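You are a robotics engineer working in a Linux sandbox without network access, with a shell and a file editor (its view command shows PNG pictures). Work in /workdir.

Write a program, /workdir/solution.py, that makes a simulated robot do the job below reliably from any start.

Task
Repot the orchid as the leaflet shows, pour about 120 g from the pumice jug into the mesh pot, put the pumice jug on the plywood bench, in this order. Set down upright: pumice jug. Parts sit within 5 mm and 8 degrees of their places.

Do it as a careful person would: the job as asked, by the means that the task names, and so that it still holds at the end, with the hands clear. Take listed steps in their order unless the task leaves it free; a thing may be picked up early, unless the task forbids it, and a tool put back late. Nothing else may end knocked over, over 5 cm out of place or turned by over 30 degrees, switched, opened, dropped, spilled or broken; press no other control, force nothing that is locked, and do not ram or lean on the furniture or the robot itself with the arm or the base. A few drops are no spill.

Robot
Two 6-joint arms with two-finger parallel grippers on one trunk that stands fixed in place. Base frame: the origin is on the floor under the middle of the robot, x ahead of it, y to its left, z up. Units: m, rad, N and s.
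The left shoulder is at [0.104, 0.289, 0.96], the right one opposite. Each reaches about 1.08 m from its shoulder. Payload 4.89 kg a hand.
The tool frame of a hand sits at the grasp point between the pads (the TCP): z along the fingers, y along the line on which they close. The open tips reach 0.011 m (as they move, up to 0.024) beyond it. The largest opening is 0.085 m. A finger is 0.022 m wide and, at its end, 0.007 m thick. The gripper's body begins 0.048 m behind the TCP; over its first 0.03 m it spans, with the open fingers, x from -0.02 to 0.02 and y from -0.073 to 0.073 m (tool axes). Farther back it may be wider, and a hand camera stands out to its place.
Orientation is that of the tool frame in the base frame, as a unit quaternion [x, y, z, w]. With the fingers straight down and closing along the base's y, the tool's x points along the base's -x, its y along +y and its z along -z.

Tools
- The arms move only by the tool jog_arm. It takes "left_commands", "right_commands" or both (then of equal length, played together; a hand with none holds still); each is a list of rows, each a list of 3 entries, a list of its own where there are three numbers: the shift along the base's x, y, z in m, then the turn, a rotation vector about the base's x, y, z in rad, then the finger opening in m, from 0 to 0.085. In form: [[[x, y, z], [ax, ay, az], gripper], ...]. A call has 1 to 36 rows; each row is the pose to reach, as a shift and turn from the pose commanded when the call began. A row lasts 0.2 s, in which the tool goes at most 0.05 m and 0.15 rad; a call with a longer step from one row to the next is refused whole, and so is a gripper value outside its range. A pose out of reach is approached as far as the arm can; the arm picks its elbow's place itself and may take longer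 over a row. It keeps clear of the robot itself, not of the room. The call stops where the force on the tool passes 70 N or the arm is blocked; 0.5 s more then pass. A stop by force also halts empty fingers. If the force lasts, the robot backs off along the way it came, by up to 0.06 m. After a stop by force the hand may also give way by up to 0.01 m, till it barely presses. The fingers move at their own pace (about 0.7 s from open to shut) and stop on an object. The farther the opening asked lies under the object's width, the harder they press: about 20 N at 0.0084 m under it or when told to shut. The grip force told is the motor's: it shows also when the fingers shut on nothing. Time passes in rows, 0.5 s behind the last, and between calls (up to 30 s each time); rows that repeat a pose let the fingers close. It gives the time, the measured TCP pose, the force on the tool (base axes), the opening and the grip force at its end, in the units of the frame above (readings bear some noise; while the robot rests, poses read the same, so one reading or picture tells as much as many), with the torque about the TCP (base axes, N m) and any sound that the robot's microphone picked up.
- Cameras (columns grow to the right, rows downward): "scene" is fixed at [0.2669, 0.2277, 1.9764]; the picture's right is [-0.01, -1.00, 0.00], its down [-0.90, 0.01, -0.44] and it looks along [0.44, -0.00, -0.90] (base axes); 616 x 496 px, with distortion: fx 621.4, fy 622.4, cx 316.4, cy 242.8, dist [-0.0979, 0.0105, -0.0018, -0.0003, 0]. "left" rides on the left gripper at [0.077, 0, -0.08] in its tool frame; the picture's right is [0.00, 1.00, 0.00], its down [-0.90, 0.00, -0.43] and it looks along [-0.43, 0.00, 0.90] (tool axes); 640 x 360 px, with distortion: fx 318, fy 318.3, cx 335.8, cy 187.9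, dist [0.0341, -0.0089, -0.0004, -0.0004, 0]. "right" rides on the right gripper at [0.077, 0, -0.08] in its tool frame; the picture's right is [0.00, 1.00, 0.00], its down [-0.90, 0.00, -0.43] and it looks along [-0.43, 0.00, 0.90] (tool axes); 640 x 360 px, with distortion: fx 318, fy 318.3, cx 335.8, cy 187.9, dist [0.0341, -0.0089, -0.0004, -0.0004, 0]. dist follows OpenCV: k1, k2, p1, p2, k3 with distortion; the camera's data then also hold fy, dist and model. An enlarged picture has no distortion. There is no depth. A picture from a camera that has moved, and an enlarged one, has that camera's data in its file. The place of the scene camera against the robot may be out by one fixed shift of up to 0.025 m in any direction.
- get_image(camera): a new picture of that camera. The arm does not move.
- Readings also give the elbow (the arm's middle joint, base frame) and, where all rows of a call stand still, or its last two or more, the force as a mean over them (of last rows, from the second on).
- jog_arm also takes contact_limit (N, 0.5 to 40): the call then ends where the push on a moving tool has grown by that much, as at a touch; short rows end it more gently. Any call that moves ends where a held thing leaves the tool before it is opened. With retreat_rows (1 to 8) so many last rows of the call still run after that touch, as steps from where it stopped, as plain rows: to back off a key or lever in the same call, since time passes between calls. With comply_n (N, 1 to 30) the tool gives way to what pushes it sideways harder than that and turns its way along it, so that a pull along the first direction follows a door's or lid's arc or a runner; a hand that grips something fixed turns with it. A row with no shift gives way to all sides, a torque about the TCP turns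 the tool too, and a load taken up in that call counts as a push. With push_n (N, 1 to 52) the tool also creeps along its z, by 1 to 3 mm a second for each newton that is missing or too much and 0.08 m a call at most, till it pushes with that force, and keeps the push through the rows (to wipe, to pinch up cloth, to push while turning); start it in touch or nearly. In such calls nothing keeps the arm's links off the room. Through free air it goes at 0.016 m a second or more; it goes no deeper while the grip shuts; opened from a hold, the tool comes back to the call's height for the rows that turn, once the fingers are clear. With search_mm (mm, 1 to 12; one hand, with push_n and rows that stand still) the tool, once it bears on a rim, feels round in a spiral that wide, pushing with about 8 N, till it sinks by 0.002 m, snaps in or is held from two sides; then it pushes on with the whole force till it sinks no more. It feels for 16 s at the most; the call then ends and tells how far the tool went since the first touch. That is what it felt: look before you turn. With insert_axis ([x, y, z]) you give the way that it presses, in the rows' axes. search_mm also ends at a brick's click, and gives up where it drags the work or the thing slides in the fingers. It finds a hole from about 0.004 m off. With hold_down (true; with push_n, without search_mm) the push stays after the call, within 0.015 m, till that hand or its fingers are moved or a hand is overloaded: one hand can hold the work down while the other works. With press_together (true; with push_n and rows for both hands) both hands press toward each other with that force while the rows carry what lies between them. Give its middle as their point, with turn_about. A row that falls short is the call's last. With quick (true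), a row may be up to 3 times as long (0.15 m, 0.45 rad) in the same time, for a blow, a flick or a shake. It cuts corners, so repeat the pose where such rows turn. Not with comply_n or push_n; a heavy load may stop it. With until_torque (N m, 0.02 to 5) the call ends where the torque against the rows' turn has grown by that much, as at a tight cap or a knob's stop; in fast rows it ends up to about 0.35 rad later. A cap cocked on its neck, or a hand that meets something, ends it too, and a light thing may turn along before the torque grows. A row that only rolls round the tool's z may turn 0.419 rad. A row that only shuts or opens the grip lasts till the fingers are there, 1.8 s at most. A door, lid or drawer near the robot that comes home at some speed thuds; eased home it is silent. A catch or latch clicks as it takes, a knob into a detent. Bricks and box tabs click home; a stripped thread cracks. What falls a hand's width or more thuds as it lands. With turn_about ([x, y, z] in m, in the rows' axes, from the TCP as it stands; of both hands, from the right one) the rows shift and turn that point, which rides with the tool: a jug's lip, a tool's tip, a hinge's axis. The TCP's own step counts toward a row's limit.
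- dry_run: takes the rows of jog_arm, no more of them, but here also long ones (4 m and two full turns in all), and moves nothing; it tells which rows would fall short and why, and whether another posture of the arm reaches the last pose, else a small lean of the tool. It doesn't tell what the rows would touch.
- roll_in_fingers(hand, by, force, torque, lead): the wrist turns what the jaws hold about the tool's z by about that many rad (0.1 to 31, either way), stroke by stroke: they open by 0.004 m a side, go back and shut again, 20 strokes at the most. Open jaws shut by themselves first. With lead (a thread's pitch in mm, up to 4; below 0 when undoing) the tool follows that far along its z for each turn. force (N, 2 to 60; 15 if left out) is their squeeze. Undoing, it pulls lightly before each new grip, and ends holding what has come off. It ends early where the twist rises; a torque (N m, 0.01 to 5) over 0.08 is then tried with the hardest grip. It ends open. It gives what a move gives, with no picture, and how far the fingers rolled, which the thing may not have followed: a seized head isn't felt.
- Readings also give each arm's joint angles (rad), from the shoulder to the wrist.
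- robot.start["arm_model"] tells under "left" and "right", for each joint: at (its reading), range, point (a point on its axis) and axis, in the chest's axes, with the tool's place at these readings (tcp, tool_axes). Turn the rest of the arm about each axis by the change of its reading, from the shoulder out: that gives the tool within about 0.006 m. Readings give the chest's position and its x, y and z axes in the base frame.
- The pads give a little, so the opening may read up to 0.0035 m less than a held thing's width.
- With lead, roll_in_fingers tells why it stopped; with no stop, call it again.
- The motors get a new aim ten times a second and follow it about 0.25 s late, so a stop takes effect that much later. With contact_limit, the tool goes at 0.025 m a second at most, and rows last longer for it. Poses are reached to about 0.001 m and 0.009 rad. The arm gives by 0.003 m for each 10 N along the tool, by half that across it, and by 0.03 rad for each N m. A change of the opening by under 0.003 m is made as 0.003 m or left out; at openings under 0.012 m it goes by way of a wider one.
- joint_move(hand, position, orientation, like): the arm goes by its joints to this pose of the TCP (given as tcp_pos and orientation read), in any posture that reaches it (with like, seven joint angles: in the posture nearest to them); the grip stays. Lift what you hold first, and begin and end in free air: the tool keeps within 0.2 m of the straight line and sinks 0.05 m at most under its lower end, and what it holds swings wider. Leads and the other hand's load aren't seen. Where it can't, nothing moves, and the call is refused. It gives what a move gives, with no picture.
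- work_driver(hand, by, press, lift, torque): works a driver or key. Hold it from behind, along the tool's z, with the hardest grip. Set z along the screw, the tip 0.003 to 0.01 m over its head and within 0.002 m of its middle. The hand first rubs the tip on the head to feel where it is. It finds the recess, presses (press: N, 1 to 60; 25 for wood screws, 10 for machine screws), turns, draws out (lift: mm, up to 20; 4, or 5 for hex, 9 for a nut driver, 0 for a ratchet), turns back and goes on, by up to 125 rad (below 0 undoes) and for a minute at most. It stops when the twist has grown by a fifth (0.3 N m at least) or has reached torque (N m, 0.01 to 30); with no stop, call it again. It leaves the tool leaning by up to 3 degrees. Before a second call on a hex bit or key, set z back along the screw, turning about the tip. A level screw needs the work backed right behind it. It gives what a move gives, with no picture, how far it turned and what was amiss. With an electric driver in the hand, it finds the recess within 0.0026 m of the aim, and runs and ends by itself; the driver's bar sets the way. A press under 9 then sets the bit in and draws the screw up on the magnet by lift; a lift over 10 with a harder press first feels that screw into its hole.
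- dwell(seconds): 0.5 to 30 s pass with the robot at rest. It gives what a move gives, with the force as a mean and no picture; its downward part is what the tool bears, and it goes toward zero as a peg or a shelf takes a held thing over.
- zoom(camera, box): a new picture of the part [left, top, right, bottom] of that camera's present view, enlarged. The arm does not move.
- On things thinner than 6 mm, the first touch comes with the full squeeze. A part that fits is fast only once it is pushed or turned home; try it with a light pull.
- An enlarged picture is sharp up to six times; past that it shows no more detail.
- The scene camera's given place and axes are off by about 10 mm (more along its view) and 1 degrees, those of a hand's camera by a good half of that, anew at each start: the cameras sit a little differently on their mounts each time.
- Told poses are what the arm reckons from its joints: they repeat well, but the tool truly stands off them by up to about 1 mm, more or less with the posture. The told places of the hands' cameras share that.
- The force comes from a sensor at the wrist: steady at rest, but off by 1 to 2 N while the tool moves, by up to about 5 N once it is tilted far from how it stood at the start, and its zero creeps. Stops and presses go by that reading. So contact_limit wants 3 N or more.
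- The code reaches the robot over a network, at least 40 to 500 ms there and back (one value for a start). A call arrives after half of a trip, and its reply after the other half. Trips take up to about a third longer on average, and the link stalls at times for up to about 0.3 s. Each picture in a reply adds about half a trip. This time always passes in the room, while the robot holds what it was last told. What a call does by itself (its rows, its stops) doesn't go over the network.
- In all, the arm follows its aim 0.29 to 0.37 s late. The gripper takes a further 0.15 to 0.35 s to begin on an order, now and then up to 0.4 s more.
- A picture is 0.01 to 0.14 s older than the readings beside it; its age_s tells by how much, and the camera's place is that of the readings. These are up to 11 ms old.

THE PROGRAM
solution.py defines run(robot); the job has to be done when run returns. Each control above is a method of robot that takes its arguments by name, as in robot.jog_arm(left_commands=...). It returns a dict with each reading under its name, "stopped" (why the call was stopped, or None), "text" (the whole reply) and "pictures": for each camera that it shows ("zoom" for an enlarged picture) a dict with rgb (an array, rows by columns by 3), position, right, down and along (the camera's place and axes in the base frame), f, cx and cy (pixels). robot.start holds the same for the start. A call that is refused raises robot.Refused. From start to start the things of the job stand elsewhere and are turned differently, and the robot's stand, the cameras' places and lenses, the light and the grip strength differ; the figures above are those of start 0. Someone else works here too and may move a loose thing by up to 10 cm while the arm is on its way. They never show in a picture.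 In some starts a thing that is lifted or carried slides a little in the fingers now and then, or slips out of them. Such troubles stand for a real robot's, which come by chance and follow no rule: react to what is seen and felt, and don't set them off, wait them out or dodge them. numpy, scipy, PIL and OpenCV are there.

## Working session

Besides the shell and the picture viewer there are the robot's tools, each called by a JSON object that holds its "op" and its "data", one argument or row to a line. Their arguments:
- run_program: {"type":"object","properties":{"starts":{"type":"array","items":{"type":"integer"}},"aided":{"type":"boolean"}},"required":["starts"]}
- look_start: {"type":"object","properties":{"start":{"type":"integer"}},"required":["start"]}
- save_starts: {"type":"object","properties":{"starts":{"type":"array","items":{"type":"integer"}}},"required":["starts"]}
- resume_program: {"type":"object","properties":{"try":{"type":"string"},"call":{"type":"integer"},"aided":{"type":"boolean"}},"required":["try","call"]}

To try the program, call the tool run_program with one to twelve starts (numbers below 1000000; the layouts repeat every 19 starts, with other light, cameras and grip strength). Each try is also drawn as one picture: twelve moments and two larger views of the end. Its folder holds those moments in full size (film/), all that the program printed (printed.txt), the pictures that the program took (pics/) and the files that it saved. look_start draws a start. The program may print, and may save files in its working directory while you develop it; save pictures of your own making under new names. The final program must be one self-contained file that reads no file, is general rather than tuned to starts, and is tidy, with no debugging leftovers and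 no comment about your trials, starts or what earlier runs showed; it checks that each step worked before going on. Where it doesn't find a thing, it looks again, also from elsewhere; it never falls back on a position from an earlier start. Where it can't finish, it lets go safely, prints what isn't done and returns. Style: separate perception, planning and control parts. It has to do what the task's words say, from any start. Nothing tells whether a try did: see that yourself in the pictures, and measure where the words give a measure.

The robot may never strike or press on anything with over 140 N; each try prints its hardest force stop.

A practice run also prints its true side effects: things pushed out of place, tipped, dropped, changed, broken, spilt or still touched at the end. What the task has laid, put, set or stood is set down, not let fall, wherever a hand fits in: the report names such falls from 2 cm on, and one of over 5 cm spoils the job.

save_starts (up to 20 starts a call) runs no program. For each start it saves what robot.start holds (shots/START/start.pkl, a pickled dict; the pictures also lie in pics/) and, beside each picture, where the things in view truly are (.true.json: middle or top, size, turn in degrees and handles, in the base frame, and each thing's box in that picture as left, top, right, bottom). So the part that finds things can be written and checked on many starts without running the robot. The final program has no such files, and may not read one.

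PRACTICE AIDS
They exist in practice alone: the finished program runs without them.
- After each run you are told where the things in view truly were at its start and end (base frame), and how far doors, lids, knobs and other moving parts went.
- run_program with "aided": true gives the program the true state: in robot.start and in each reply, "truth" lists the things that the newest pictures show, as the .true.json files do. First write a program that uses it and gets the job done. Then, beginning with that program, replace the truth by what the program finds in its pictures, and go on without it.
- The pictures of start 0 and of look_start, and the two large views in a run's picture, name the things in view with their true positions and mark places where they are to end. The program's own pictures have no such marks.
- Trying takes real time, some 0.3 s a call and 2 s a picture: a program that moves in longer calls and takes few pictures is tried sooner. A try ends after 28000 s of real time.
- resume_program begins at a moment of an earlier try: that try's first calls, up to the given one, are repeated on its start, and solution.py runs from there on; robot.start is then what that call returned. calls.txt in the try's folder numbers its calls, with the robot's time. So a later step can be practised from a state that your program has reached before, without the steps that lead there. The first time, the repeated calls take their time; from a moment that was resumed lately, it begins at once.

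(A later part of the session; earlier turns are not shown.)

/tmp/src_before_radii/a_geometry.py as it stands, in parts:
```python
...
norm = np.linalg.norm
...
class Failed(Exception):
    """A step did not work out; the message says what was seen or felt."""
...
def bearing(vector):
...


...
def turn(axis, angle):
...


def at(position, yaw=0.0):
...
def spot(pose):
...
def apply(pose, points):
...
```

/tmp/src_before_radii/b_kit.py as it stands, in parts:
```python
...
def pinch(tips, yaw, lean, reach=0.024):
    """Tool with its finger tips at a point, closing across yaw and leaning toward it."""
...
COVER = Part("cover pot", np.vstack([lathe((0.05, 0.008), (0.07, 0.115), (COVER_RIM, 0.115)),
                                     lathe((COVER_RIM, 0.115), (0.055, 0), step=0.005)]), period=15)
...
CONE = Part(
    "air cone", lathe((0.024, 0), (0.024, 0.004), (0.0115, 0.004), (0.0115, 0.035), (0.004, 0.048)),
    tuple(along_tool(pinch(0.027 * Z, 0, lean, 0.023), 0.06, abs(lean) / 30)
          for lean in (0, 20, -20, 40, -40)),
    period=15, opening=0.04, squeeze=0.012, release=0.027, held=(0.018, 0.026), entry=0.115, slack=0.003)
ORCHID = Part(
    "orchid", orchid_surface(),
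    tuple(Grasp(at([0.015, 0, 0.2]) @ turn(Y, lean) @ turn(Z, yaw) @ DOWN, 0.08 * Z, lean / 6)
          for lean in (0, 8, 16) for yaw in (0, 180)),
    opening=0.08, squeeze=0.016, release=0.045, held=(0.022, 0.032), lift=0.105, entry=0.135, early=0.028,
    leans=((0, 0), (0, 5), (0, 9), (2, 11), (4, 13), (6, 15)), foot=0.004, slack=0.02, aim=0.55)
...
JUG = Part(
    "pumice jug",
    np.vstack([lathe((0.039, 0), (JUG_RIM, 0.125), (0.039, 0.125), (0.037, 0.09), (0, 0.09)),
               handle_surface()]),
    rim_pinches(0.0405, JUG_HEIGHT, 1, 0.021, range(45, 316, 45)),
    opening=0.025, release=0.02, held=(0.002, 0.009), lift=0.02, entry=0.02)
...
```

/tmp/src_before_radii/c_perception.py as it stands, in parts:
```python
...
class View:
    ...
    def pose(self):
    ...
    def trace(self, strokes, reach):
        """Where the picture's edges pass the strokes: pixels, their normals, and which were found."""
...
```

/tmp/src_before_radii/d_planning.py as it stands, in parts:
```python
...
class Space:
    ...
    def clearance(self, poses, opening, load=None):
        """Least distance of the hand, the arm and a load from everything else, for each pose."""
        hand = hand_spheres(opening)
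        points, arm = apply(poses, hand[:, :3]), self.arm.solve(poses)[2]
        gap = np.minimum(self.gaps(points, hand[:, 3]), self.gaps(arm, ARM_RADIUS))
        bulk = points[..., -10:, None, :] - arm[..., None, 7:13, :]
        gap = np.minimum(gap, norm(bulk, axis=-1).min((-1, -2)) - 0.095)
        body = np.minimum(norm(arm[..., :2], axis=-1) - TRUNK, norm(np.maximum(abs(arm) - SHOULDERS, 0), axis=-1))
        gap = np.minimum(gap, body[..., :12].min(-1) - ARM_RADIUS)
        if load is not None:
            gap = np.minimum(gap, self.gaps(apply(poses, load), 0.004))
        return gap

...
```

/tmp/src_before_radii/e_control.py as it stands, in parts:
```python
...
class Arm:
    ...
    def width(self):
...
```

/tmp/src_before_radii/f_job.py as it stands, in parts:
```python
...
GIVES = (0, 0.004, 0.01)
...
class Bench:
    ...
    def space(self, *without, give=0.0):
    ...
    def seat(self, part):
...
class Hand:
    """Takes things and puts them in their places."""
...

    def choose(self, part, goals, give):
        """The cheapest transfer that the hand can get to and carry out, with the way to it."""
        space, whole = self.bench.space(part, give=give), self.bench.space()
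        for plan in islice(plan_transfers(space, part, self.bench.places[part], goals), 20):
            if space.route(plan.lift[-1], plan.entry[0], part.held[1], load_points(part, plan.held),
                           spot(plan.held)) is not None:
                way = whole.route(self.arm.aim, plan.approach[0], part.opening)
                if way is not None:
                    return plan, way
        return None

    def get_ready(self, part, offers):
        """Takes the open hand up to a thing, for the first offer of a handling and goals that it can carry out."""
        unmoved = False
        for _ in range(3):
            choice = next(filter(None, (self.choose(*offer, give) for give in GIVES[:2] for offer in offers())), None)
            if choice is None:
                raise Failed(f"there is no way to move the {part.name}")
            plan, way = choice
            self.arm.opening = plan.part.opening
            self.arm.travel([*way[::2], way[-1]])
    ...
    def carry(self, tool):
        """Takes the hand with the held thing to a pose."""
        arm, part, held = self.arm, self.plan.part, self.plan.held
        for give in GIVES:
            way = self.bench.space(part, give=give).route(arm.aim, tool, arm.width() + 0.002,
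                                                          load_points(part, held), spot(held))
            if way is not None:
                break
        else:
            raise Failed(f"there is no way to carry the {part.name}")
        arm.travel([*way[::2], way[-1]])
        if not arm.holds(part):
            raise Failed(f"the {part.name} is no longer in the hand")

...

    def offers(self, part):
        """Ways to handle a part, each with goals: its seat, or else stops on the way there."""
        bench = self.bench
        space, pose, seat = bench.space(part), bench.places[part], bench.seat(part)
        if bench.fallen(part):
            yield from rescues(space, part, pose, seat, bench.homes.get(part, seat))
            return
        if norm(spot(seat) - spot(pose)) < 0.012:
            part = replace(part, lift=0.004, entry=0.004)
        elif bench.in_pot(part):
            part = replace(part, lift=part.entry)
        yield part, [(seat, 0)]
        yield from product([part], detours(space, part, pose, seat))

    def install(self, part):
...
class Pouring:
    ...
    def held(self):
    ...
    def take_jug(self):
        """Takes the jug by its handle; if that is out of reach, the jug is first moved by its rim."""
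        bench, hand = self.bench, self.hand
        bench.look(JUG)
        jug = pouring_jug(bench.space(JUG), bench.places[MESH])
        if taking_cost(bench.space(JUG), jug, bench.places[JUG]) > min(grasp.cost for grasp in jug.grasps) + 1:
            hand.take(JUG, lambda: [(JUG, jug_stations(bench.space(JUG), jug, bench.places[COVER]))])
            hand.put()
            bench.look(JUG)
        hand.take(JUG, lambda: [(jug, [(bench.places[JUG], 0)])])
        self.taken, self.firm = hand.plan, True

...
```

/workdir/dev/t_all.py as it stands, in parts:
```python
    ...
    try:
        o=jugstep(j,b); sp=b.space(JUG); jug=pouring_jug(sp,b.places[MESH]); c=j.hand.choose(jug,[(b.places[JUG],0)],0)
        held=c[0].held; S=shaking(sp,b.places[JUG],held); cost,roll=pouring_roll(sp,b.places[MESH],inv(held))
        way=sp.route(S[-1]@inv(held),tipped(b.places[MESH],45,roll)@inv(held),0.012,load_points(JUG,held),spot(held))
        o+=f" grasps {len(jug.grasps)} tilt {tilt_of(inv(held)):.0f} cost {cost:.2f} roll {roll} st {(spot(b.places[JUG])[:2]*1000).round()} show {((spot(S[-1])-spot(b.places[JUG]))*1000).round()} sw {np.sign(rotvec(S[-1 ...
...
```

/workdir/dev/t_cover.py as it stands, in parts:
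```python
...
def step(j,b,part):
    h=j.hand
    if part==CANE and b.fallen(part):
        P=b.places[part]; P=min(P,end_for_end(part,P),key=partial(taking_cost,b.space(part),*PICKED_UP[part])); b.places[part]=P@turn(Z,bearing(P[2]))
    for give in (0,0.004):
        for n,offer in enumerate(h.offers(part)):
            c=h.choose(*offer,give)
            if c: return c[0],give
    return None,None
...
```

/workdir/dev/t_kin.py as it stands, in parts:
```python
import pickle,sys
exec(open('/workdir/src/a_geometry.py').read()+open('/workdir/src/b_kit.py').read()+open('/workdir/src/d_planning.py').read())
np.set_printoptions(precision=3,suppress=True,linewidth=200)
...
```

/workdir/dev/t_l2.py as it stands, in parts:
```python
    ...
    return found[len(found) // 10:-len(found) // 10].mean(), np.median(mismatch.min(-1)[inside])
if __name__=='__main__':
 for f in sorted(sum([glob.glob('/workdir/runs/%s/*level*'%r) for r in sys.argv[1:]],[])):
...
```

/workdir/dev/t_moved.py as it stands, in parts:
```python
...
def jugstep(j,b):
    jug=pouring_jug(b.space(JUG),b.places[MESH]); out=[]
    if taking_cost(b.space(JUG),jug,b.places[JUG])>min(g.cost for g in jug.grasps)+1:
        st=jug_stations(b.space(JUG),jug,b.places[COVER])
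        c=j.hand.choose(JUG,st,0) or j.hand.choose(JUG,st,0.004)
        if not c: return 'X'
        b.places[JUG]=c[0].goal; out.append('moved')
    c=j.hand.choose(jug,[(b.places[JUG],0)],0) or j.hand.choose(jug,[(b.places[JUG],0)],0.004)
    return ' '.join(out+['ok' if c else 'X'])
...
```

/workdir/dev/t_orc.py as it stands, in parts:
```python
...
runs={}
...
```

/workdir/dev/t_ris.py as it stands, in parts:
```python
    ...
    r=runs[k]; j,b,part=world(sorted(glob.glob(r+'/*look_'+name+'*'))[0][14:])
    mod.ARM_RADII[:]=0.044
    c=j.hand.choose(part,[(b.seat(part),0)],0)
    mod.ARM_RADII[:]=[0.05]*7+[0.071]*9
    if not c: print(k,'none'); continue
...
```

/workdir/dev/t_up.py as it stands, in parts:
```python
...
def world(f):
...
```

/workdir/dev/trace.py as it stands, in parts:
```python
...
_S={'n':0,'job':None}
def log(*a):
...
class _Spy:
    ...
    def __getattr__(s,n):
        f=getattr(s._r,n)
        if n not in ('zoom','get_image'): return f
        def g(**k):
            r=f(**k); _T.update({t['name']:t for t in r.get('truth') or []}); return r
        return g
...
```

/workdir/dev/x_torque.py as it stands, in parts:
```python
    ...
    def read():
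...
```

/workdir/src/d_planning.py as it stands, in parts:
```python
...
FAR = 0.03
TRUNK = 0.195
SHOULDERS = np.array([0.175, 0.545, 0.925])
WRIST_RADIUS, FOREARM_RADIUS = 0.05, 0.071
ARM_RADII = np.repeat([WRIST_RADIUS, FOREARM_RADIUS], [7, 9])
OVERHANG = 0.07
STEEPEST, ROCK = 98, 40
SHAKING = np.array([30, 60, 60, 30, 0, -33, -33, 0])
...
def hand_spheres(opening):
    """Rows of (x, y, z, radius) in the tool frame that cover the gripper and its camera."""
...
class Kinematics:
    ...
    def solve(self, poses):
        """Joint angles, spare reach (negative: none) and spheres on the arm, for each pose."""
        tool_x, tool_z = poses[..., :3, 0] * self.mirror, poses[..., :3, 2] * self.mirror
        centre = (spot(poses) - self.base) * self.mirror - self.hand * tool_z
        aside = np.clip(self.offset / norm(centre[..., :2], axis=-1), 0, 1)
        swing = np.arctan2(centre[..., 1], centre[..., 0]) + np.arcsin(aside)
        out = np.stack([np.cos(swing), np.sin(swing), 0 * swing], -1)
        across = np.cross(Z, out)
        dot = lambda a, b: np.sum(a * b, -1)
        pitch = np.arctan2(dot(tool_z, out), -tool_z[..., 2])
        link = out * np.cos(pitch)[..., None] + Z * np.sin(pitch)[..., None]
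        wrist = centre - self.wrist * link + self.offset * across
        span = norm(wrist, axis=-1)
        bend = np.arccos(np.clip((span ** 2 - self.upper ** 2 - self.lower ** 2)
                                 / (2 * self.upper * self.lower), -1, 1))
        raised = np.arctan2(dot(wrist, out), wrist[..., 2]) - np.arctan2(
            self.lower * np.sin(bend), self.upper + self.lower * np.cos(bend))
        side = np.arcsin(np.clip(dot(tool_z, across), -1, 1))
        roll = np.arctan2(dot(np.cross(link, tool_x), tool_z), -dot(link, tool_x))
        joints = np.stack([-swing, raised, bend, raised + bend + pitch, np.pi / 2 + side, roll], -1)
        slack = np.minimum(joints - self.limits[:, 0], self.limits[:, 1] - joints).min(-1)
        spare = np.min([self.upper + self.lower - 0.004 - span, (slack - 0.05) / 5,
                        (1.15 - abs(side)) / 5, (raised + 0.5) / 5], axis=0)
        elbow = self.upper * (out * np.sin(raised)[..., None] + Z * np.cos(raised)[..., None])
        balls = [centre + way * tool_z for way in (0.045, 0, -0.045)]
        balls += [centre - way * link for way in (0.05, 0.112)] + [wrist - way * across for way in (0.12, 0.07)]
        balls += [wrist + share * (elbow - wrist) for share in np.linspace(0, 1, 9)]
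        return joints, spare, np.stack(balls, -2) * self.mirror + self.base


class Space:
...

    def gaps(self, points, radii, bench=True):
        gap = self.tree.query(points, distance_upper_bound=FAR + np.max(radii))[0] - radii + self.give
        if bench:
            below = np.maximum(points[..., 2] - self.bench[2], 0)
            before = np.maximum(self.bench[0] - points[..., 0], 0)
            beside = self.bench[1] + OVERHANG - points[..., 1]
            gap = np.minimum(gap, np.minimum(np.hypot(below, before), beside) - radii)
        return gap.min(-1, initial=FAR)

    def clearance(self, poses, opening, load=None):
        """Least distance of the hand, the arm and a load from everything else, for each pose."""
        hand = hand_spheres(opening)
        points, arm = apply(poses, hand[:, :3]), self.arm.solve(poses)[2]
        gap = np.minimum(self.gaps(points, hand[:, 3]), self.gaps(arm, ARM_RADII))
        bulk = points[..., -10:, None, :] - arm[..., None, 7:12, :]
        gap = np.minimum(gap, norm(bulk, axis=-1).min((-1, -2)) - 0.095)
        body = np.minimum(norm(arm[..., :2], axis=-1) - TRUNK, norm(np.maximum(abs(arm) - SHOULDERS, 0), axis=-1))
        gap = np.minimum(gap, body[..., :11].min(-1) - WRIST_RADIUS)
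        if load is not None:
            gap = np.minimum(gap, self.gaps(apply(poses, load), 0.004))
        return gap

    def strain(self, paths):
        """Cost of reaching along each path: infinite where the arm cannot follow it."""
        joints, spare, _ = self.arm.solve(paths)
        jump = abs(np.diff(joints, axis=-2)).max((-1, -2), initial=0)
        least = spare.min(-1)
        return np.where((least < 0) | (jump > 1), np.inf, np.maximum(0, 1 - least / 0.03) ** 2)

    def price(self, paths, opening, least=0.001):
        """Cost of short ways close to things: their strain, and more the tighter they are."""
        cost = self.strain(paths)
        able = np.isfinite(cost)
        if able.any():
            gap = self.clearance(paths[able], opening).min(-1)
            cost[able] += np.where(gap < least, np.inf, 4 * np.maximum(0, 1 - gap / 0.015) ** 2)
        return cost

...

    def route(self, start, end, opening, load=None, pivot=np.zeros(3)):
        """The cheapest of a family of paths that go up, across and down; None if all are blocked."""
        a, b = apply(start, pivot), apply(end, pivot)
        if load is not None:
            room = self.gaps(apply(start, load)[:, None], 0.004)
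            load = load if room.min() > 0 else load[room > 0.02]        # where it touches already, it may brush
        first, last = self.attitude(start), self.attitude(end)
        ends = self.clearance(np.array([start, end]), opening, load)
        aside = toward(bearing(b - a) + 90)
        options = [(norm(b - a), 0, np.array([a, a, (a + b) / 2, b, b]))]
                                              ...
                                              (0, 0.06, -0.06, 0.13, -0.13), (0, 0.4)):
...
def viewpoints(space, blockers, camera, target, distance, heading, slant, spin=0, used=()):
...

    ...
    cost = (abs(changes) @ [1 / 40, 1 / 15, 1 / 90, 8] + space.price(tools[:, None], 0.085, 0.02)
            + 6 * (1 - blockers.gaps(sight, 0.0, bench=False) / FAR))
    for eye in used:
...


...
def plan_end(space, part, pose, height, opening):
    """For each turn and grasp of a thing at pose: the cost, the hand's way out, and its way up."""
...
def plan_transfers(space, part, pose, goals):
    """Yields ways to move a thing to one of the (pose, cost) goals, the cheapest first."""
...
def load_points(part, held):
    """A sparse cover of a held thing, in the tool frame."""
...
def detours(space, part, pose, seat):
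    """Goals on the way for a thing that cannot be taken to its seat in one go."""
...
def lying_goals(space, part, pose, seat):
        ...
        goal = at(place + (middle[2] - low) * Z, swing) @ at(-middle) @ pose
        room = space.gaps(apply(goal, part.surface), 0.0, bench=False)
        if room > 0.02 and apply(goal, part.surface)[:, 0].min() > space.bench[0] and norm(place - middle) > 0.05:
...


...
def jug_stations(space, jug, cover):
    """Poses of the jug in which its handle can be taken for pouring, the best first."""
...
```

```bash
cd /workdir; python3 - <<'E'
p='src/d_planning.py'; s=open(p).read()
s=s.replace("""WRIST_RADIUS, FOREARM_RADIUS = 0.05, 0.071
ARM_RADII = np.repeat([WRIST_RADIUS, FOREARM_RADIUS], [7, 9])
""","""ARM_RADII = np.repeat([0.05, 0.059, 0.044], [7, 3, 7])      # the wrist, the forearm's thick end, and its tube
""")
s=s.replace("""for share in np.linspace(0, 1, 9)]""","""for share in (-0.028, 0.06, 0.15, *np.linspace(0.3, 1, 7))]""")
s=s.replace("arm[..., None, 7:12, :]","arm[..., None, 7:13, :]")
s=s.replace("body[..., :11].min(-1) - WRIST_RADIUS)","body[..., :12].min(-1))")
s=s.replace("""        body = np.minimum(norm(arm[..., :2], axis=-1) - TRUNK, norm(np.maximum(abs(arm) - SHOULDERS, 0), axis=-1))
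        gap = np.minimum(gap, body[..., :12].min(-1))""","""        body = np.minimum(norm(arm[..., :2], axis=-1) - TRUNK, norm(np.maximum(abs(arm) - SHOULDERS, 0), axis=-1))
        gap = np.minimum(gap, (body - ARM_RADII)[..., :12].min(-1))""")
open(p,'w').write(s)
E
cd dev; sed -i 's/mod.ARM_RADII\[:\]=\[0.05\]\*7+\[0.071\]\*9/mod.ARM_RADII[:]=[0.05]*7+[0.059]*3+[0.044]*7/; s/mod.ARM_RADII\[:\]=0.044/pass/' t_ris.py; python3 t_ris.py; (python3 t_all.py 0 1 2 3 4 5 6 7 8 9 > /tmp/a1.txt &  python3 t_all.py 10 11 12 13 14 15 16 17 18 > /tmp/a2.txt; wait); cat /tmp/a1.txt /tmp/a2.txt
```

```text
0 none
2 061_start230 riser approach []
2 061_start230 riser entry [('orchid', 4, 7, array([ 747.,  291., 1034.]), '[735.3 392.2 742.2] yaw -102.5 tilt 2.3')]
5 none
10 none
16 065_start244 riser approach []
16 065_start244 riser entry [('orchid', 2, 7, array([ 671.,  277., 1019.]), '[727.0 388.8 742.9] yaw -118.8 tilt 0.5')]
17 none
2 none
0 [881. 262.] vvv vs s s s s s | moved ok grasps 5 tilt 85 cost 0.41 roll 180 st [702. -58.] show [ 0.  0. 30.] sw 1.0 route 0.108 12
1 [780. 261.] s s s s s s s | moved ok grasps 8 tilt 95 cost 0.50 roll 190 st [631. -59.] show [ 0.  0. 30.] sw 1.0 route 0.105 11
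2 [779. 161.] s s X s s s s | moved ok grasps 8 tilt 95 cost 0.89 roll 170 st [619. -69.] show [ 0.  0. 30.] sw 1.0 route 0.106 12
3 [731. 162.] s s vs s s s s | moved ok grasps 8 tilt 100 cost 1.35 roll 190 st [558. -98.] show [ 0.  0. 30.] sw -1.0 route 0.105 19
4 [730. 261.] s s s s s s s | moved ok grasps 8 tilt 100 cost 1.01 roll 160 st [608. -29.] show [ 0.  0. 30.] sw 1.0 route 0.109 13
5 [780. 162.] vvv s s s s s s | moved ok grasps 8 tilt 95 cost 0.97 roll 190 st [631. -98.] show [ 0.  0. 30.] sw 1.0 route 0.106 14
6 [881. 161.] s s s s s s s | moved ok grasps 3 tilt 75 cost 0.00 roll 180 st [ 702. -159.] show [ 0.  0. 30.] sw -1.0 route 0.092 12
7 [679. 162.] s s s s s s s | moved ok grasps 8 tilt 105 cost 1.55 roll 200 st [ 510. -128.] show [ 0. 60. 30.] sw -1.0 route 0.12 13
8 [680. 213.] s s s s s s s | moved ok grasps 8 tilt 105 cost 1.78 roll 160 st [ 510. -107.] show [ 0. 60. 30.] sw -1.0 route 0.105 14
9 [680. 161.] s s s s s s s | moved ok grasps 8 tilt 105 cost 1.43 roll 200 st [ 510. -129.] show [ 0. 30. 30.] sw -1.0 route 0.102 12
10 [781. 210.] vvv s s s s s s | moved ok grasps 8 tilt 95 cost 0.53 roll 190 st [ 606. -110.] show [ 0.  0. 30.] sw -1.0 route 0.105 14
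11 [780. 162.] s s s s s s s | moved ok grasps 7 tilt 95 cost 0.95 roll 190 st [631. -98.] show [ 0.  0. 30.] sw 1.0 route 0.106 13
12 [880. 160.] s s s s s s s | moved ok grasps 3 tilt 80 cost 0.34 roll 180 st [ 690. -160.] show [ 0.  0. 30.] sw 1.0 route 0.107 9
13 [779. 161.] s s s s s s s | moved ok grasps 8 tilt 95 cost 0.96 roll 190 st [631. -99.] show [ 0.  0. 30.] sw 1.0 route 0.107 13
14 [830. 212.] s s s s s s s | moved ok grasps 6 tilt 90 cost 0.57 roll 170 st [ 654. -108.] show [ 0.  0. 30.] sw 1.0 route 0.108 11
15 [831. 262.] s s s s s s s | moved ok grasps 7 tilt 95 cost 0.55 roll 190 st [654. -58.] show [ 0.  0. 30.] sw 1.0 route 0.105 15
16 [729. 161.] s s s s s s s | moved ok grasps 8 tilt 100 cost 1.19 roll 190 st [558. -99.] show [ 0.  0. 30.] sw -1.0 route 0.104 12
17 [730. 162.] vvv s s s s s s | moved ok grasps 7 tilt 100 cost 1.67 roll 190 st [558. -98.] show [ 0.  0. 30.] sw -1.0 route 0.104 12
18 [880. 161.] s s s s s s s | moved ok grasps 3 tilt 75 cost 0.00 roll 180 st [ 702. -159.] show [ 0.  0. 30.] sw -1.0 route 0.092 9
```

```bash
cd /workdir/dev; cat > t_ris.py <<'E'
from t_orc import *
for k,name in ((0,'riser'),(5,'riser'),(10,'riser'),(17,'riser')):
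    r=runs[k]; j,b,part=world(sorted(glob.glob(r+'/*look_'+name+'*'))[0][14:])
    sp=b.space(part); seat=b.seat(part); print(k,fmt(b.places[ORCHID]))
    for t in range(0,360,60):
        row=[]
        for lean in (9,11,13,15,17,19,21):
            T=seat@turn(Z,t)@pinch([0.025,0,0.012],180,lean)
            path=np.array([at(h*Z)@T for h in np.linspace(0,0.12,7)]); H=hand_spheres(0.013)
            row.append(f"{lean}: {sp.gaps(apply(path,H[:,:3]),H[:,3]).min()*1000:4.0f}/{sp.gaps(j.arm.kinematics.solve(path)[2],ARM_RADII).min()*1000:4.0f}/{sp.strain(path):.1f}")
        print('  ',t,round(bearing(-T[:3,2])),*row,sep=' | ')
r=runs[2]; j,b,part=world(sorted(glob.glob(r+'/*look_aircone*'))[0][14:]); sp=b.space(part); print({p.name:fmt(P) for p,P in b.places.items()})
for t in range(0,360,30):
    row=[]
    for lean in (0,20,-20,40,-40):
        T=b.places[CONE]@turn(Z,t)@pinch(0.027*Z,0,lean,0.023); path=np.array([T@at(-h*Z) for h in (0,0.03,0.06)]); H=hand_spheres(0.04)
        row.append(f"{lean}: {sp.gaps(apply(path,H[:,:3]),H[:,3]).min()*1000:4.0f}/{sp.gaps(j.arm.kinematics.solve(path)[2],ARM_RADII).min()*1000:4.0f}/{sp.strain(path):.1f}")
    print(t,*row,sep=' | ')
E
python3 t_ris.py
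```

```text
0 [814.8 439.2 743.4] yaw -88.7 tilt 0.8
   | 0 | -90 | 9:    2/ -21/0.0 | 11:    3/ -22/0.0 | 13:    3/ -21/0.0 | 15:    2/ -22/0.0 | 17:   -2/ -23/0.0 | 19:   -6/ -22/0.0 | 21:  -10/ -20/0.0
   | 60 | -30 | 9:    2/ -10/0.0 | 11:    3/  -7/0.0 | 13:    3/  -5/0.0 | 15:    2/  -3/0.2 | 17:   -2/  -1/0.5 | 19:   -6/   3/inf | 21:  -10/   4/inf
   | 120 | 30 | 9:    2/ -13/0.0 | 11:    3/ -12/0.0 | 13:    3/ -12/0.0 | 15:    2/ -11/0.0 | 17:   -2/ -11/0.2 | 19:   -6/ -10/0.4 | 21:  -10/  -8/0.8
   | 180 | 90 | 9:    2/ -26/0.0 | 11:    3/ -29/0.0 | 13:    3/ -31/0.0 | 15:    2/ -32/0.0 | 17:   -2/ -35/0.0 | 19:   -6/ -36/0.0 | 21:  -10/ -37/0.0
   | 240 | 150 | 9:    2/ -29/0.0 | 11:    3/ -24/0.0 | 13:    3/ -18/0.0 | 15:    2/ -11/0.0 | 17:   -2/ -15/0.0 | 19:   -6/ -23/0.0 | 21:  -10/ -29/0.0
   | 300 | -150 | 9:    2/ -28/0.0 | 11:    3/ -26/0.0 | 13:    3/ -22/0.0 | 15:    2/ -17/0.0 | 17:   -2/ -11/0.0 | 19:   -6/  -5/0.0 | 21:  -10/   1/0.0
5 [736.3 338.3 742.6] yaw -71.9 tilt 0.7
   | 0 | -90 | 9:   -4/ -21/0.0 | 11:    0/ -20/0.0 | 13:    3/ -17/0.0 | 15:    2/ -18/0.0 | 17:   -2/ -17/0.0 | 19:   -6/ -16/0.0 | 21:  -10/ -17/0.0
   | 60 | -30 | 9:    2/ -13/0.0 | 11:    3/ -11/0.0 | 13:    3/  -8/0.0 | 15:    2/  -5/0.0 | 17:   -2/  -3/0.0 | 19:   -6/  -2/0.0 | 21:  -10/   1/0.0
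   | 120 | 30 | 9:    2/ -19/0.0 | 11:    3/ -18/0.0 | 13:    3/ -17/0.0 | 15:    2/ -17/0.0 | 17:   -2/ -16/0.0 | 19:   -6/ -16/0.0 | 21:  -10/ -14/0.0
   | 180 | 90 | 9:    2/ -31/0.0 | 11:    3/ -35/0.0 | 13:    3/ -39/0.0 | 15:    2/ -41/0.0 | 17:   -2/ -44/0.0 | 19:   -6/ -46/0.0 | 21:  -10/ -48/0.0
   | 240 | 150 | 9:    2/ -29/0.0 | 11:    3/ -24/0.0 | 13:    3/ -18/0.0 | 15:    2/ -12/0.0 | 17:   -2/ -15/0.0 | 19:   -6/ -25/0.0 | 21:  -10/ -35/0.0
   | 300 | -150 | 9:    2/ -24/0.0 | 11:    3/ -19/0.0 | 13:    3/ -13/0.0 | 15:    2/  -7/0.0 | 17:   -2/  -0/0.0 | 19:   -6/   7/0.0 | 21:  -10/  14/0.0
10 [715.5 416.3 743.7] yaw -73.4 tilt 0.5
   | 0 | -90 | 9:    2/ -15/0.0 | 11:    3/ -16/0.0 | 13:    3/ -15/0.0 | 15:    2/ -13/0.0 | 17:   -2/ -10/0.0 | 19:   -6/  -5/0.0 | 21:  -10/  -0/0.0
   | 60 | -30 | 9:    2/  -8/0.0 | 11:    3/  -4/0.0 | 13:    3/  -3/0.0 | 15:    2/  -0/0.0 | 17:   -2/   2/0.0 | 19:   -6/   5/0.0 | 21:  -10/   9/0.0
   | 120 | 30 | 9:    2/ -12/0.0 | 11:    3/ -10/0.0 | 13:    3/  -9/0.0 | 15:    2/  -9/0.0 | 17:   -2/  -9/0.0 | 19:   -6/  -9/0.0 | 21:  -10/  -7/0.0
   | 180 | 90 | 9:    2/ -25/0.0 | 11:    3/ -28/0.0 | 13:    3/ -30/0.0 | 15:    2/ -34/0.0 | 17:   -2/ -38/0.0 | 19:   -6/ -40/0.0 | 21:  -10/ -43/0.0
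   | 240 | 150 | 9:    2/ -24/0.0 | 11:    3/ -21/0.0 | 13:    3/ -16/0.0 | 15:    2/ -10/0.0 | 17:   -2/ -17/0.0 | 19:   -6/ -26/0.0 | 21:  -10/ -35/0.0
   | 300 | -150 | 9:    2/ -22/0.0 | 11:    3/ -17/0.0 | 13:    3/ -11/0.0 | 15:    2/  -6/0.0 | 17:   -2/   1/0.0 | 19:   -6/   7/0.0 | 21:  -10/  14/0.0
17 [700.6 370.0 742.2] yaw -111.6 tilt 0.1
   | 0 | -90 | 9:    2/ -17/0.0 | 11:    3/ -16/0.0 | 13:    3/ -15/0.0 | 15:    2/ -12/0.0 | 17:   -2/  -9/0.0 | 19:   -6/  -6/0.0 | 21:  -10/  -1/0.0
   | 60 | -30 | 9:    2/  -7/0.0 | 11:    3/  -5/0.0 | 13:    3/  -3/0.0 | 15:    2/   1/0.0 | 17:   -2/   6/0.0 | 19:   -6/  11/0.0 | 21:  -10/  18/0.0
   | 120 | 30 | 9:    2/ -12/0.0 | 11:    3/ -11/0.0 | 13:    3/ -12/0.0 | 15:    2/ -12/0.0 | 17:   -2/ -12/0.0 | 19:   -6/ -13/0.0 | 21:  -10/ -14/0.0
   | 180 | 90 | 9:    2/ -26/0.0 | 11:    3/ -27/0.0 | 13:    3/ -28/0.0 | 15:    2/ -29/0.0 | 17:   -2/ -27/0.0 | 19:   -6/ -24/0.0 | 21:  -10/ -22/0.0
   | 240 | 150 | 9:    2/ -32/0.0 | 11:    3/ -29/0.0 | 13:    3/ -23/0.0 | 15:    2/ -16/0.0 | 17:   -2/ -17/0.0 | 19:   -6/ -27/0.0 | 21:  -10/ -36/0.0
   | 300 | -150 | 9:    2/ -32/0.0 | 11:    3/ -33/0.0 | 13:    3/ -32/0.0 | 15:    2/ -28/0.0 | 17:   -2/ -23/0.0 | 19:   -6/ -17/0.0 | 21:  -10/ -10/0.0
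{'cover pot': '[778.6 160.6 738.9] yaw 0.0 tilt 0.0', 'riser': '[781.4 157.9 746.3] yaw 29.5 tilt 0.0', 'mesh pot': '[778.2 159.9 765.7] yaw -0.2 tilt 0.0', 'orchid': '[735.3 392.2 742.2] yaw -102.5 tilt 2.3', 'old pot': '[735.3 392.2 738.9] yaw 0.0 tilt 0.0', 'pumice jug': '[651.9 -105.7 739.8] yaw -179.0 tilt 0.0', 'air cone': '[915.4 287.4 738.0] yaw 10.2 tilt 0.0', 'cane': '[631.7 350.1 745.6] yaw 4.0 tilt 2.1', 'name tag': '[630.6 250.3 744.4] yaw -177.2 tilt 1.6', 'gauge': '[631.2 300.2 745.0] yaw 0.0 tilt 0.0', 'holder': '[631.2 300.2 739.0] yaw 179.4 tilt 0.0'}
0 | 0:   -7/  -6/0.0 | 20:  -37/ -42/inf | -20:   14/ -57/0.0 | 40:  -37/ -46/inf | -40:    0/ -24/0.0
30 | 0:    2/  -6/0.0 | 20:  -24/ -19/inf | -20:  -20/ -47/0.0 | 40:  -33/ -22/inf | -40:  -20/ -56/0.0
60 | 0:   -2/  -6/0.0 | 20:   -5/  -5/0.2 | -20:    2/ -16/0.0 | 40:   -5/ -55/inf | -40:   -8/ -42/0.0
90 | 0:   -4/  -6/0.0 | 20:   -3/ -18/0.0 | -20:   -4/   3/0.7 | 40:    4/ -57/0.0 | -40:   -4/ -27/inf
120 | 0:   -1/  -6/0.0 | 20:   11/ -48/0.0 | -20:  -26/ -33/inf | 40:   -5/ -48/0.0 | -40:  -38/ -48/inf
150 | 0:  -16/  -6/0.0 | 20:    1/ -58/0.0 | -20:  -39/ -42/inf | 40:  -39/ -48/0.0 | -40:  -39/ -48/inf
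180 | 0:  -17/  -6/0.5 | 20:   -2/ -57/0.5 | -20:  -37/ -42/inf | 40:    0/ -24/0.6 | -40:  -37/ -46/inf
210 | 0:  -11/  -6/0.0 | 20:    7/ -47/0.0 | -20:  -24/ -19/inf | 40:  -19/ -56/0.0 | -40:  -33/ -22/inf
240 | 0:   -2/  -6/0.0 | 20:    2/ -16/0.0 | -20:   -5/  -5/0.2 | 40:   -2/ -42/0.0 | -40:   -5/ -55/inf
270 | 0:   -4/  -6/0.0 | 20:   -4/   3/0.7 | -20:   -3/ -18/0.0 | 40:   -4/ -27/inf | -40:    4/ -57/0.0
300 | 0:    1/  -6/0.0 | 20:  -26/ -33/inf | -20:   21/ -48/0.0 | 40:  -38/ -48/inf | -40:   -5/ -48/0.0
330 | 0:   -5/  -6/0.0 | 20:  -39/ -42/inf | -20:   22/ -58/0.0 | 40:  -39/ -48/inf | -40:  -39/ -48/0.0
```

```bash
cd /workdir; grep -n "\.gaps(\|\.clearance(" src/*.py; python3 - <<'E'
p='src/d_planning.py'; s=open(p).read()
old=s[s.index("    def gaps(self, points, radii, bench=True):"):s.index("    def strain(self, paths):")]
new='''    def from_things(self, points, radii=0.0):
        distance = self.tree.query(points, distance_upper_bound=FAR + np.max(radii))[0]
        return (distance - radii + self.give).min(-1, initial=FAR)

    def from_furniture(self, points, radii):
        below = np.maximum(points[..., 2] - self.bench[2], 0)
        before = np.maximum(self.bench[0] - points[..., 0], 0)
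        beside = self.bench[1] + OVERHANG - points[..., 1]
        return (np.minimum(np.hypot(below, before), beside) - radii).min(-1, initial=FAR)

    def gaps(self, points, radii):
        return np.minimum(self.from_things(points, radii), self.from_furniture(points, radii))

    def clearances(self, poses, opening):
        """Least distances of the hand and of the arm from everything else, for each pose."""
        hand = hand_spheres(opening)
        points, arm = apply(poses, hand[:, :3]), self.arm.solve(poses)[2]
        itself = norm(points[..., -10:, None, :] - arm[..., None, 7:13, :], axis=-1).min((-1, -2)) - 0.095
        body = np.minimum(norm(arm[..., :2], axis=-1) - TRUNK, norm(np.maximum(abs(arm) - SHOULDERS, 0), axis=-1))
        return np.array([self.gaps(points, hand[:, 3]),
                         np.min([self.from_things(arm, ARM_RADII - ROOMY), self.from_furniture(arm, ARM_RADII),
                                 itself, (body - ARM_RADII)[..., :12].min(-1)], axis=0)])

    def clearance(self, poses, opening, load=None):
        gap = self.clearances(poses, opening).min(0)
        return gap if load is None else np.minimum(gap, self.gaps(apply(poses, load), 0.004))

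'''
s=s.replace(old,new)
s=s.replace("""            gap = self.clearance(paths[able], opening).min(-1)
            cost[able] += np.where(gap < least, np.inf, 4 * np.maximum(0, 1 - gap / 0.015) ** 2)""","""            gap = self.clearances(paths[able], opening).min(-1)
            cost[able] += np.where(gap < least, np.inf, 4 * np.maximum(0, 1 - gap / 0.015) ** 2).sum(0)""")
s=s.replace("blockers.gaps(sight, 0.0, bench=False)","blockers.from_things(sight)")
s=s.replace("space.gaps(apply(goal, part.surface), 0.0, bench=False)","space.from_things(apply(goal, part.surface))")
s=s.replace("OVERHANG = 0.07\n","ROOMY = 0.008         # the outlines kept for tall things stand off the things by about this much\nOVERHANG = 0.07       # how far the arm may reach beyond the bench's side\n")
open(p,'w').write(s)
E
grep -n "bench=False" src/*.py; cd dev;  (python3 t_all.py 0 1 2 3 4 5 6 7 8 9 > /tmp/a1.txt &  python3 t_all.py 10 11 12 13 14 15 16 17 18 > /tmp/a2.txt; wait); cat /tmp/a1.txt /tmp/a2.txt
```

```text
src/d_planning.py:104:        gap = np.minimum(self.gaps(points, hand[:, 3]), self.gaps(arm, ARM_RADII))
src/d_planning.py:110:            gap = np.minimum(gap, self.gaps(apply(poses, load), 0.004))
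src/d_planning.py:125:            gap = self.clearance(paths[able], opening).min(-1)
src/d_planning.py:153:            room = self.gaps(apply(start, load)[:, None], 0.004)
src/d_planning.py:156:        ends = self.clearance(np.array([start, end]), opening, load)
src/d_planning.py:176:            gap = self.clearance(poses, opening, load)
src/d_planning.py:197:            + 6 * (1 - blockers.gaps(sight, 0.0, bench=False) / FAR))
src/d_planning.py:249:            cost[able] += np.where(itself.clearance(out[able], opening).min(-1) < -0.004, np.inf, 0)
src/d_planning.py:313:        room = space.gaps(apply(goal, part.surface), 0.0, bench=False)
src/d_planning.py:392:        room = space.clearance(tools, 0.012, load_points(JUG, held)).min(-1) * np.isfinite(space.strain(tools))
0 [881. 262.] s vs s s s s s | moved ok grasps 5 tilt 85 cost 0.41 roll 180 st [702. -58.] show [ 0.  0. 30.] sw 1.0 route 0.108 11
1 [780. 261.] s s s s s s s | moved ok grasps 8 tilt 95 cost 0.50 roll 190 st [631. -59.] show [ 0.  0. 30.] sw 1.0 route 0.105 12
2 [779. 161.] s s s s s s s | moved ok grasps 8 tilt 95 cost 0.89 roll 170 st [619. -69.] show [ 0.  0. 30.] sw 1.0 route 0.106 13
3 [731. 162.] s s vs s s s s | moved ok grasps 8 tilt 100 cost 1.35 roll 190 st [558. -98.] show [ 0.  0. 30.] sw -1.0 route 0.105 19
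4 [730. 261.] s s s s s s s | moved ok grasps 8 tilt 100 cost 1.01 roll 160 st [608. -29.] show [ 0.  0. 30.] sw 1.0 route 0.109 13
5 [780. 162.] s s s s s s s | moved ok grasps 8 tilt 95 cost 0.97 roll 190 st [631. -98.] show [ 0.  0. 30.] sw 1.0 route 0.106 12
6 [881. 161.] s s s s s s s | moved ok grasps 3 tilt 75 cost 0.00 roll 180 st [ 702. -159.] show [ 0.  0. 30.] sw -1.0 route 0.092 12
7 [679. 162.] s s s s s s s | moved ok grasps 8 tilt 105 cost 1.55 roll 200 st [ 510. -128.] show [ 0. 60. 30.] sw -1.0 route 0.12 14
8 [680. 213.] s s s s s s s | moved ok grasps 8 tilt 105 cost 1.78 roll 160 st [ 510. -107.] show [ 0. 60. 30.] sw -1.0 route 0.105 15
9 [680. 161.] s s s s s s s | moved ok grasps 8 tilt 105 cost 1.43 roll 200 st [ 510. -129.] show [ 0. 30. 30.] sw -1.0 route 0.102 11
10 [781. 210.] s s s s s s s | moved ok grasps 8 tilt 95 cost 0.53 roll 190 st [ 606. -110.] show [ 0.  0. 30.] sw -1.0 route 0.105 12
11 [780. 162.] s s s s s s s | moved ok grasps 7 tilt 95 cost 0.95 roll 190 st [631. -98.] show [ 0.  0. 30.] sw 1.0 route 0.106 14
12 [880. 160.] s s s s s s s | moved ok grasps 3 tilt 80 cost 0.34 roll 180 st [ 690. -160.] show [ 0.  0. 30.] sw 1.0 route 0.107 9
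13 [779. 161.] s s s s s s s | moved ok grasps 8 tilt 95 cost 0.96 roll 190 st [631. -99.] show [ 0.  0. 30.] sw 1.0 route 0.107 13
14 [830. 212.] s s s s s s s | moved ok grasps 6 tilt 90 cost 0.57 roll 170 st [ 654. -108.] show [ 0.  0. 30.] sw 1.0 route 0.108 10
15 [831. 262.] s s s s s s s | moved ok grasps 7 tilt 95 cost 0.55 roll 190 st [654. -58.] show [ 0.  0. 30.] sw 1.0 route 0.105 16
16 [729. 161.] s s s s s s s | moved ok grasps 8 tilt 100 cost 1.19 roll 190 st [558. -99.] show [ 0.  0. 30.] sw -1.0 route 0.104 13
17 [730. 162.] s s s s s s s | moved ok grasps 7 tilt 100 cost 1.67 roll 190 st [558. -98.] show [ 0.  0. 30.] sw -1.0 route 0.104 11
18 [880. 161.] s s s s s s s | moved ok grasps 3 tilt 75 cost 0.00 roll 180 st [ 702. -159.] show [ 0.  0. 30.] sw -1.0 route 0.092 10
```

```bash
cd /workdir; python3 - <<'E'
p='src/f_job.py'; s=open(p).read()
s=s.replace('''    def choose(self, part, goals, give):
        """The cheapest transfer that the hand can get to and carry out, with the way to it."""
        space, whole = self.bench.space(part, give=give), self.bench.space()
        for plan in islice(plan_transfers(space, part, self.bench.places[part], goals), 20):
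            if space.route(plan.lift[-1], plan.entry[0], part.held[1], load_points(part, plan.held),
                           spot(plan.held)) is not None:
                way = whole.route(self.arm.aim, plan.approach[0], part.opening)
                if way is not None:
                    return plan, way
        return None

    def get_ready(self, part, offers):
        """Takes the open hand up to a thing, for the first offer of a handling and goals that it can carry out."""
        unmoved = False
        for _ in range(3):
            choice = next(filter(None, (self.choose(*offer, give) for give in GIVES[:2] for offer in offers())), None)
            if choice is None:
                raise Failed(f"there is no way to move the {part.name}")
            plan, way = choice
''','''    def choose(self, thing, offers):
        """A transfer, and the way to it, for the first offer of a handling and goals that can be carried out."""
        for give in GIVES:
            space, whole = self.bench.space(thing, give=give), self.bench.space(give=give)
            for part, goals in offers(space):
                for plan in islice(plan_transfers(space, part, self.bench.places[part], goals), 20):
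                    if space.route(plan.lift[-1], plan.entry[0], part.held[1], part, plan.held) is not None:
                        way = whole.route(self.arm.aim, plan.approach[0], part.opening)
                        if way is not None:
                            return plan, way
        raise Failed(f"there is no way to move the {thing.name}")

    def get_ready(self, part, offers):
        """Takes the open hand up to a thing, and plans anew if that has been moved in the meantime."""
        unmoved = False
        for _ in range(3):
            plan, way = self.choose(part, offers)
''')
s=s.replace('''            way = self.bench.space(part, give=give).route(arm.aim, tool, arm.width() + 0.002,
                                                          load_points(part, held), spot(held))
''','''            way = self.bench.space(part, give=give).route(arm.aim, tool, arm.width() + 0.002, part, held)
''')
s=s.replace('''    def offers(self, part):
        """Ways to handle a part, each with goals: its seat, or else stops on the way there."""
        bench = self.bench
        space, pose, seat = bench.space(part), bench.places[part], bench.seat(part)
''','''    def offers(self, part, space):
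        """Ways to handle a part, each with goals: its seat, or else stops on the way there."""
        bench = self.bench
        pose, seat = bench.places[part], bench.seat(part)
''')
s=s.replace('''        yield from product([part], detours(space, part, pose, seat))
''','''        if np.isfinite(plan_end(space, part, seat, part.entry, part.release)[0]).any():
            yield from product([part], detours(space, part, pose, seat))
''')
s=s.replace("lambda: [(JUG, jug_stations(bench.space(JUG), jug, bench.places[COVER]))]","lambda space: [(JUG, jug_stations(space, jug, bench.places[COVER]))]")
s=s.replace("lambda: [(jug, [(bench.places[JUG], 0)])]","lambda space: [(jug, [(bench.places[JUG], 0)])]")
open(p,'w').write(s)
p='src/d_planning.py'; s=open(p).read()
s=s.replace('''    def route(self, start, end, opening, load=None, pivot=np.zeros(3)):
        """The cheapest of a family of paths that go up, across and down; None if all are blocked."""
        a, b = apply(start, pivot), apply(end, pivot)
        if load is not None:
            room = self.gaps(apply(start, load)[:, None], 0.004)
            load = load if room.min() > 0 else load[room > 0.02]        # where it touches already, it may brush
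''','''    def route(self, start, end, opening, part=None, held=np.eye(4)):
        """The cheapest of a family of paths that go up, across and down; None if all are blocked."""
        load, pivot = None, spot(held)
        a, b = apply(start, pivot), apply(end, pivot)
        if part is not None:
            load = load_points(part, held)
            room = self.gaps(apply(start, load)[:, None], 0.004)
            load = load if room.min() > 0 else load[room > 0.02]        # where it touches already, it may brush
''')
open(p,'w').write(s)

p='dev/trace.py'; s=open(p).read()
s=s.replace("""        if n not in ('zoom','get_image'): return f
""","""        if n=='jog_arm':
            def h(**k):
                r=f(**k)
                for l in r['text'].split('\\n'):
                    if 'leant' in l or (l.startswith('hardest') and l!=_S.get('hard')):
                        log('LEANT' if 'leant' in l else 'PRESS',l,np.array(r['left_tcp_pos'])*1000,np.array(r['left_joint angles']).round(2).tolist(),[x.name for x in _tb.extract_stack()[-8:-1]])
                        if l.startswith('hardest'): _S['hard']=l
                return r
            return h
        if n not in ('zoom','get_image'): return f
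""")
s+="""
_ch=Hand.choose
def _choose(h,thing,offers):
    gs=[]
    def o(space):
        gs.append(space.give); return offers(space)
    r=_ch(h,thing,o)
    if gs[-1]: log('GIVE',gs[-1],thing.name)
    return r
Hand.choose=_choose
"""
open(p,'w').write(s)
p='dev/t_cover.py'; s=open(p).read()
a=s.index("    for give in (0,0.004):"); b=s.index("if __name__")
s=s[:a]+"""    return choose(j,part,partial(h.offers,part))
def choose(j,part,offers):
    gs=[]
    def o(space): gs.append(space.give); return offers(space)
    try: return j.hand.choose(part,o)[0],gs[-1]
    except Failed: return None,None
"""+s[b:]
open(p,'w').write(s)
p='dev/t_moved.py'; s=open(p).read()
a=s.index("        st=jug_stations"); b=s.index("if __name__")
s=s[:a]+"""        c,g=choose(j,JUG,lambda sp:[(JUG,jug_stations(sp,jug,b.places[COVER]))])
        if not c: return 'X'
        b.places[JUG]=c.goal; out.append('moved'+'*'*bool(g))
    c,g=choose(j,JUG,lambda sp:[(jug,[(b.places[JUG],0)])]); j.c=c
    return ' '.join(out+['ok'+'*'*bool(g) if c else 'X'])
"""+s[b:]
open(p,'w').write(s)
p='dev/t_all.py'; s=open(p).read()
s=s.replace("; c=j.hand.choose(jug,[(b.places[JUG],0)],0)","").replace("held=c[0].held","held=j.c.held").replace("0.012,load_points(JUG,held),spot(held))","0.012,JUG,held)")
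open(p,'w').write(s)
E
sed -i 's/WEDGED\\|/LEANT\\|PRESS\\|GIVE\\|WEDGED\\|/' dev/sum.sh; cd dev; python3 t_all.py 0 2 3 9; cd ..; ./build.sh trace; python3 dev/t_l2.py "065*" 2>&1 | tail -30
```

```text
0 [881. 262.] s vs s s s s s | moved ok grasps 5 tilt 85 cost 0.41 roll 180 st [702. -58.] show [ 0.  0. 30.] sw 1.0 route 0.108 10
2 [779. 161.] s s s s s s s | moved ok grasps 8 tilt 95 cost 0.89 roll 170 st [619. -69.] show [ 0.  0. 30.] sw 1.0 route 0.106 12
3 [731. 162.] s s vs s s s s | moved ok grasps 8 tilt 100 cost 1.35 roll 190 st [558. -98.] show [ 0.  0. 30.] sw -1.0 route 0.105 19
9 [680. 161.] s s s s s s s | moved ok grasps 8 tilt 105 cost 1.43 roll 200 st [ 510. -129.] show [ 0. 30. 30.] sw -1.0 route 0.102 12
065_start236/d040 [-2.5 -3.2 -3.7] 0.99 [-2.8 -3.5 -3.9] 0.95 [-2.8 -3.2 -3.9] 0.98 lev 77.5 mis 0.04 pairs [77.4 77.8 77. ]
065_start236/d051 [-1.9 -4.5 -2.8] 0.99 [-1.9 -4.7 -3.2] 0.96 [-1.9 -4.6 -3.1] 0.99 lev 38.9 mis 0.05 pairs [39.2 38.3 38.9]
065_start236/d056 [-2.4 -3.4 -4.2] 0.97 [-2.7 -4.  -4.5] 0.97 [-2.6 -3.6 -4.3] 0.99 lev 38.4 mis 0.08 pairs [38.9 40.2 36.5]
065_start236/d061 [-1.9 -4.4 -2.8] 0.96 [-1.8 -4.3 -3.1] 0.93 [-2.  -4.3 -3. ] 0.98 lev 30.3 mis 0.10 pairs [32.7 31.4 28.9]
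065_start237/d035 [  3.8  -2.2 -13.4] 0.98 [  3.5  -2.4 -13.3] 0.97 [  3.5  -2.3 -13.7] 1.00 lev 70.2 mis 0.07 pairs [70.  70.6 69.8]
065_start237/d046 [  2.1  -0.8 -13.1] 0.98 [  2.2  -0.5 -12.8] 0.94 [  2.   -0.8 -12.5] 1.00 lev 32.6 mis 0.08 pairs [33.2 32.1 32.5]
065_start237/d060 [  2.1  -1.1 -13. ] 1.00 [  2.1  -1.2 -12.8] 0.97 [  2.2  -1.1 -12.9] 0.99 lev 24.8 mis 0.07 pairs [25.2 24.5 24.4]
065_start237/d063 [  3.   -1.4 -14. ] 0.99 [  2.9  -1.5 -13.7] 0.97 [  2.9  -1.4 -13.8] 1.00 lev 24.2 mis 0.08 pairs [25.1 23.8 24.1]
065_start237/d066 [  2.6  -1.5 -14.7] 0.99 [  2.3  -1.5 -14.2] 0.97 [  2.7  -1.4 -14.5] 1.00 lev 20.0 mis 0.11 pairs [21.1 22.5 16.9]
065_start240/d041 [-7.6  2.2  0.3] 0.99 [-7.7  1.9  0.1] 1.00 [-7.6  2.1  0.3] 0.97 lev 76.9 mis 0.04 pairs [77.  76.7 76.6]
065_start240/d052 [-8.5  2.2  2. ] 1.00 [-8.5  2.6  1.6] 1.00 [-8.5  2.3  1.9] 1.00 lev 34.0 mis 0.06 pairs [34.4 34.4 33.5]
065_start240/d056 [-9.   2.2  2.1] 0.99 [-8.8  2.5  2.1] 1.00 [-8.8  2.6  2.3] 1.00 lev 32.9 mis 0.07 pairs [33.4 32.6 32.6]
065_start240/d059 [-8.3  2.4  2.4] 1.00 [-8.4  2.5  2.1] 0.99 [-8.4  2.5  2.1] 1.00 lev 31.5 mis 0.07 pairs [32.4 31.5 30.7]
065_start240/d062 [-8.8  1.9  2.7] 1.00 [-8.6  2.4  2.2] 0.99 [-8.7  2.2  2.6] 1.00 lev 29.7 mis 0.06 pairs [30.3 30.5 28.4]
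065_start244/d035 [  8.6  -6.6 -13.2] 0.98 [  9.3  -5.3 -13.4] 0.95 [  8.9  -5.7 -12.7] 0.99 lev 83.5 mis 0.05 pairs [83.6 83.7 82.9]
065_start244/d046 [  8.8  -6.4 -14. ] 0.98 [  9.1  -5.4 -14.8] 0.94 [  8.8  -5.7 -14.2] 0.99 lev 31.3 mis 0.06 pairs [31.5 31.5 30.8]
065_start246/d035 [ -5.5   6.4 -12.4] 0.99 [ -5.7   6.1 -12.2] 0.99 [ -5.4   6.1 -12.3] 0.97 lev 66.0 mis 0.06 pairs [66.2 65.8 65.7]
065_start246/d046 [ -5.7   5.5 -10.3] 0.99 [-5.3  5.6 -9.8] 0.99 [ -5.2   5.5 -10. ] 1.00 lev 31.9 mis 0.08 pairs [32.2 31.6 31.5]
065_start246/d052 [-5.   5.6 -9.9] 0.99 [-5.   5.7 -9.6] 0.97 [-5.   5.8 -9.8] 1.00 lev 24.7 mis 0.08 pairs [25.2 23.8 24.9]
065_start246/d056 [ -4.2   6.  -11.8] 0.98 [ -4.1   5.4 -10.9] 0.97 [ -4.1   5.6 -11.2] 1.00 lev 18.6 mis 0.08 pairs [19.  18.1 18.8]
065_start247/d041 [ 5.4 -5.6  2. ] 0.93 [ 5.2 -6.1  2.1] 0.97 [ 5.3 -5.9  1.9] 0.99 lev 72.4 mis 0.07 pairs [72.3 72.  72.7]
065_start247/d052 [ 3.7 -4.9  1.4] 0.97 [ 3.5 -5.5  1.5] 0.98 [ 3.6 -5.1  1.7] 1.00 lev 37.4 mis 0.06 pairs [37.5 35.9 38.5]
065_start247/d057 [ 3.9 -5.3  3.4] 0.98 [ 3.5 -5.6  3.4] 0.98 [ 3.7 -5.5  3.7] 1.00 lev 30.9 mis 0.08 pairs [31.2 29.4 31.6]
065_start247/d061 [ 3.2 -4.8  2. ] 0.97 [ 3.1 -5.3  1.9] 0.97 [ 3.2 -4.9  1.9] 0.98 lev 27.5 mis 0.07 pairs [28.  27.5 26.6]
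065_start247/d064 [ 3.4 -5.1  2.9] 0.98 [ 3.5 -5.3  2.6] 0.99 [ 3.5 -5.3  2.6] 0.99 lev 25.1 mis 0.08 pairs [26.  24.3 25.3]
```

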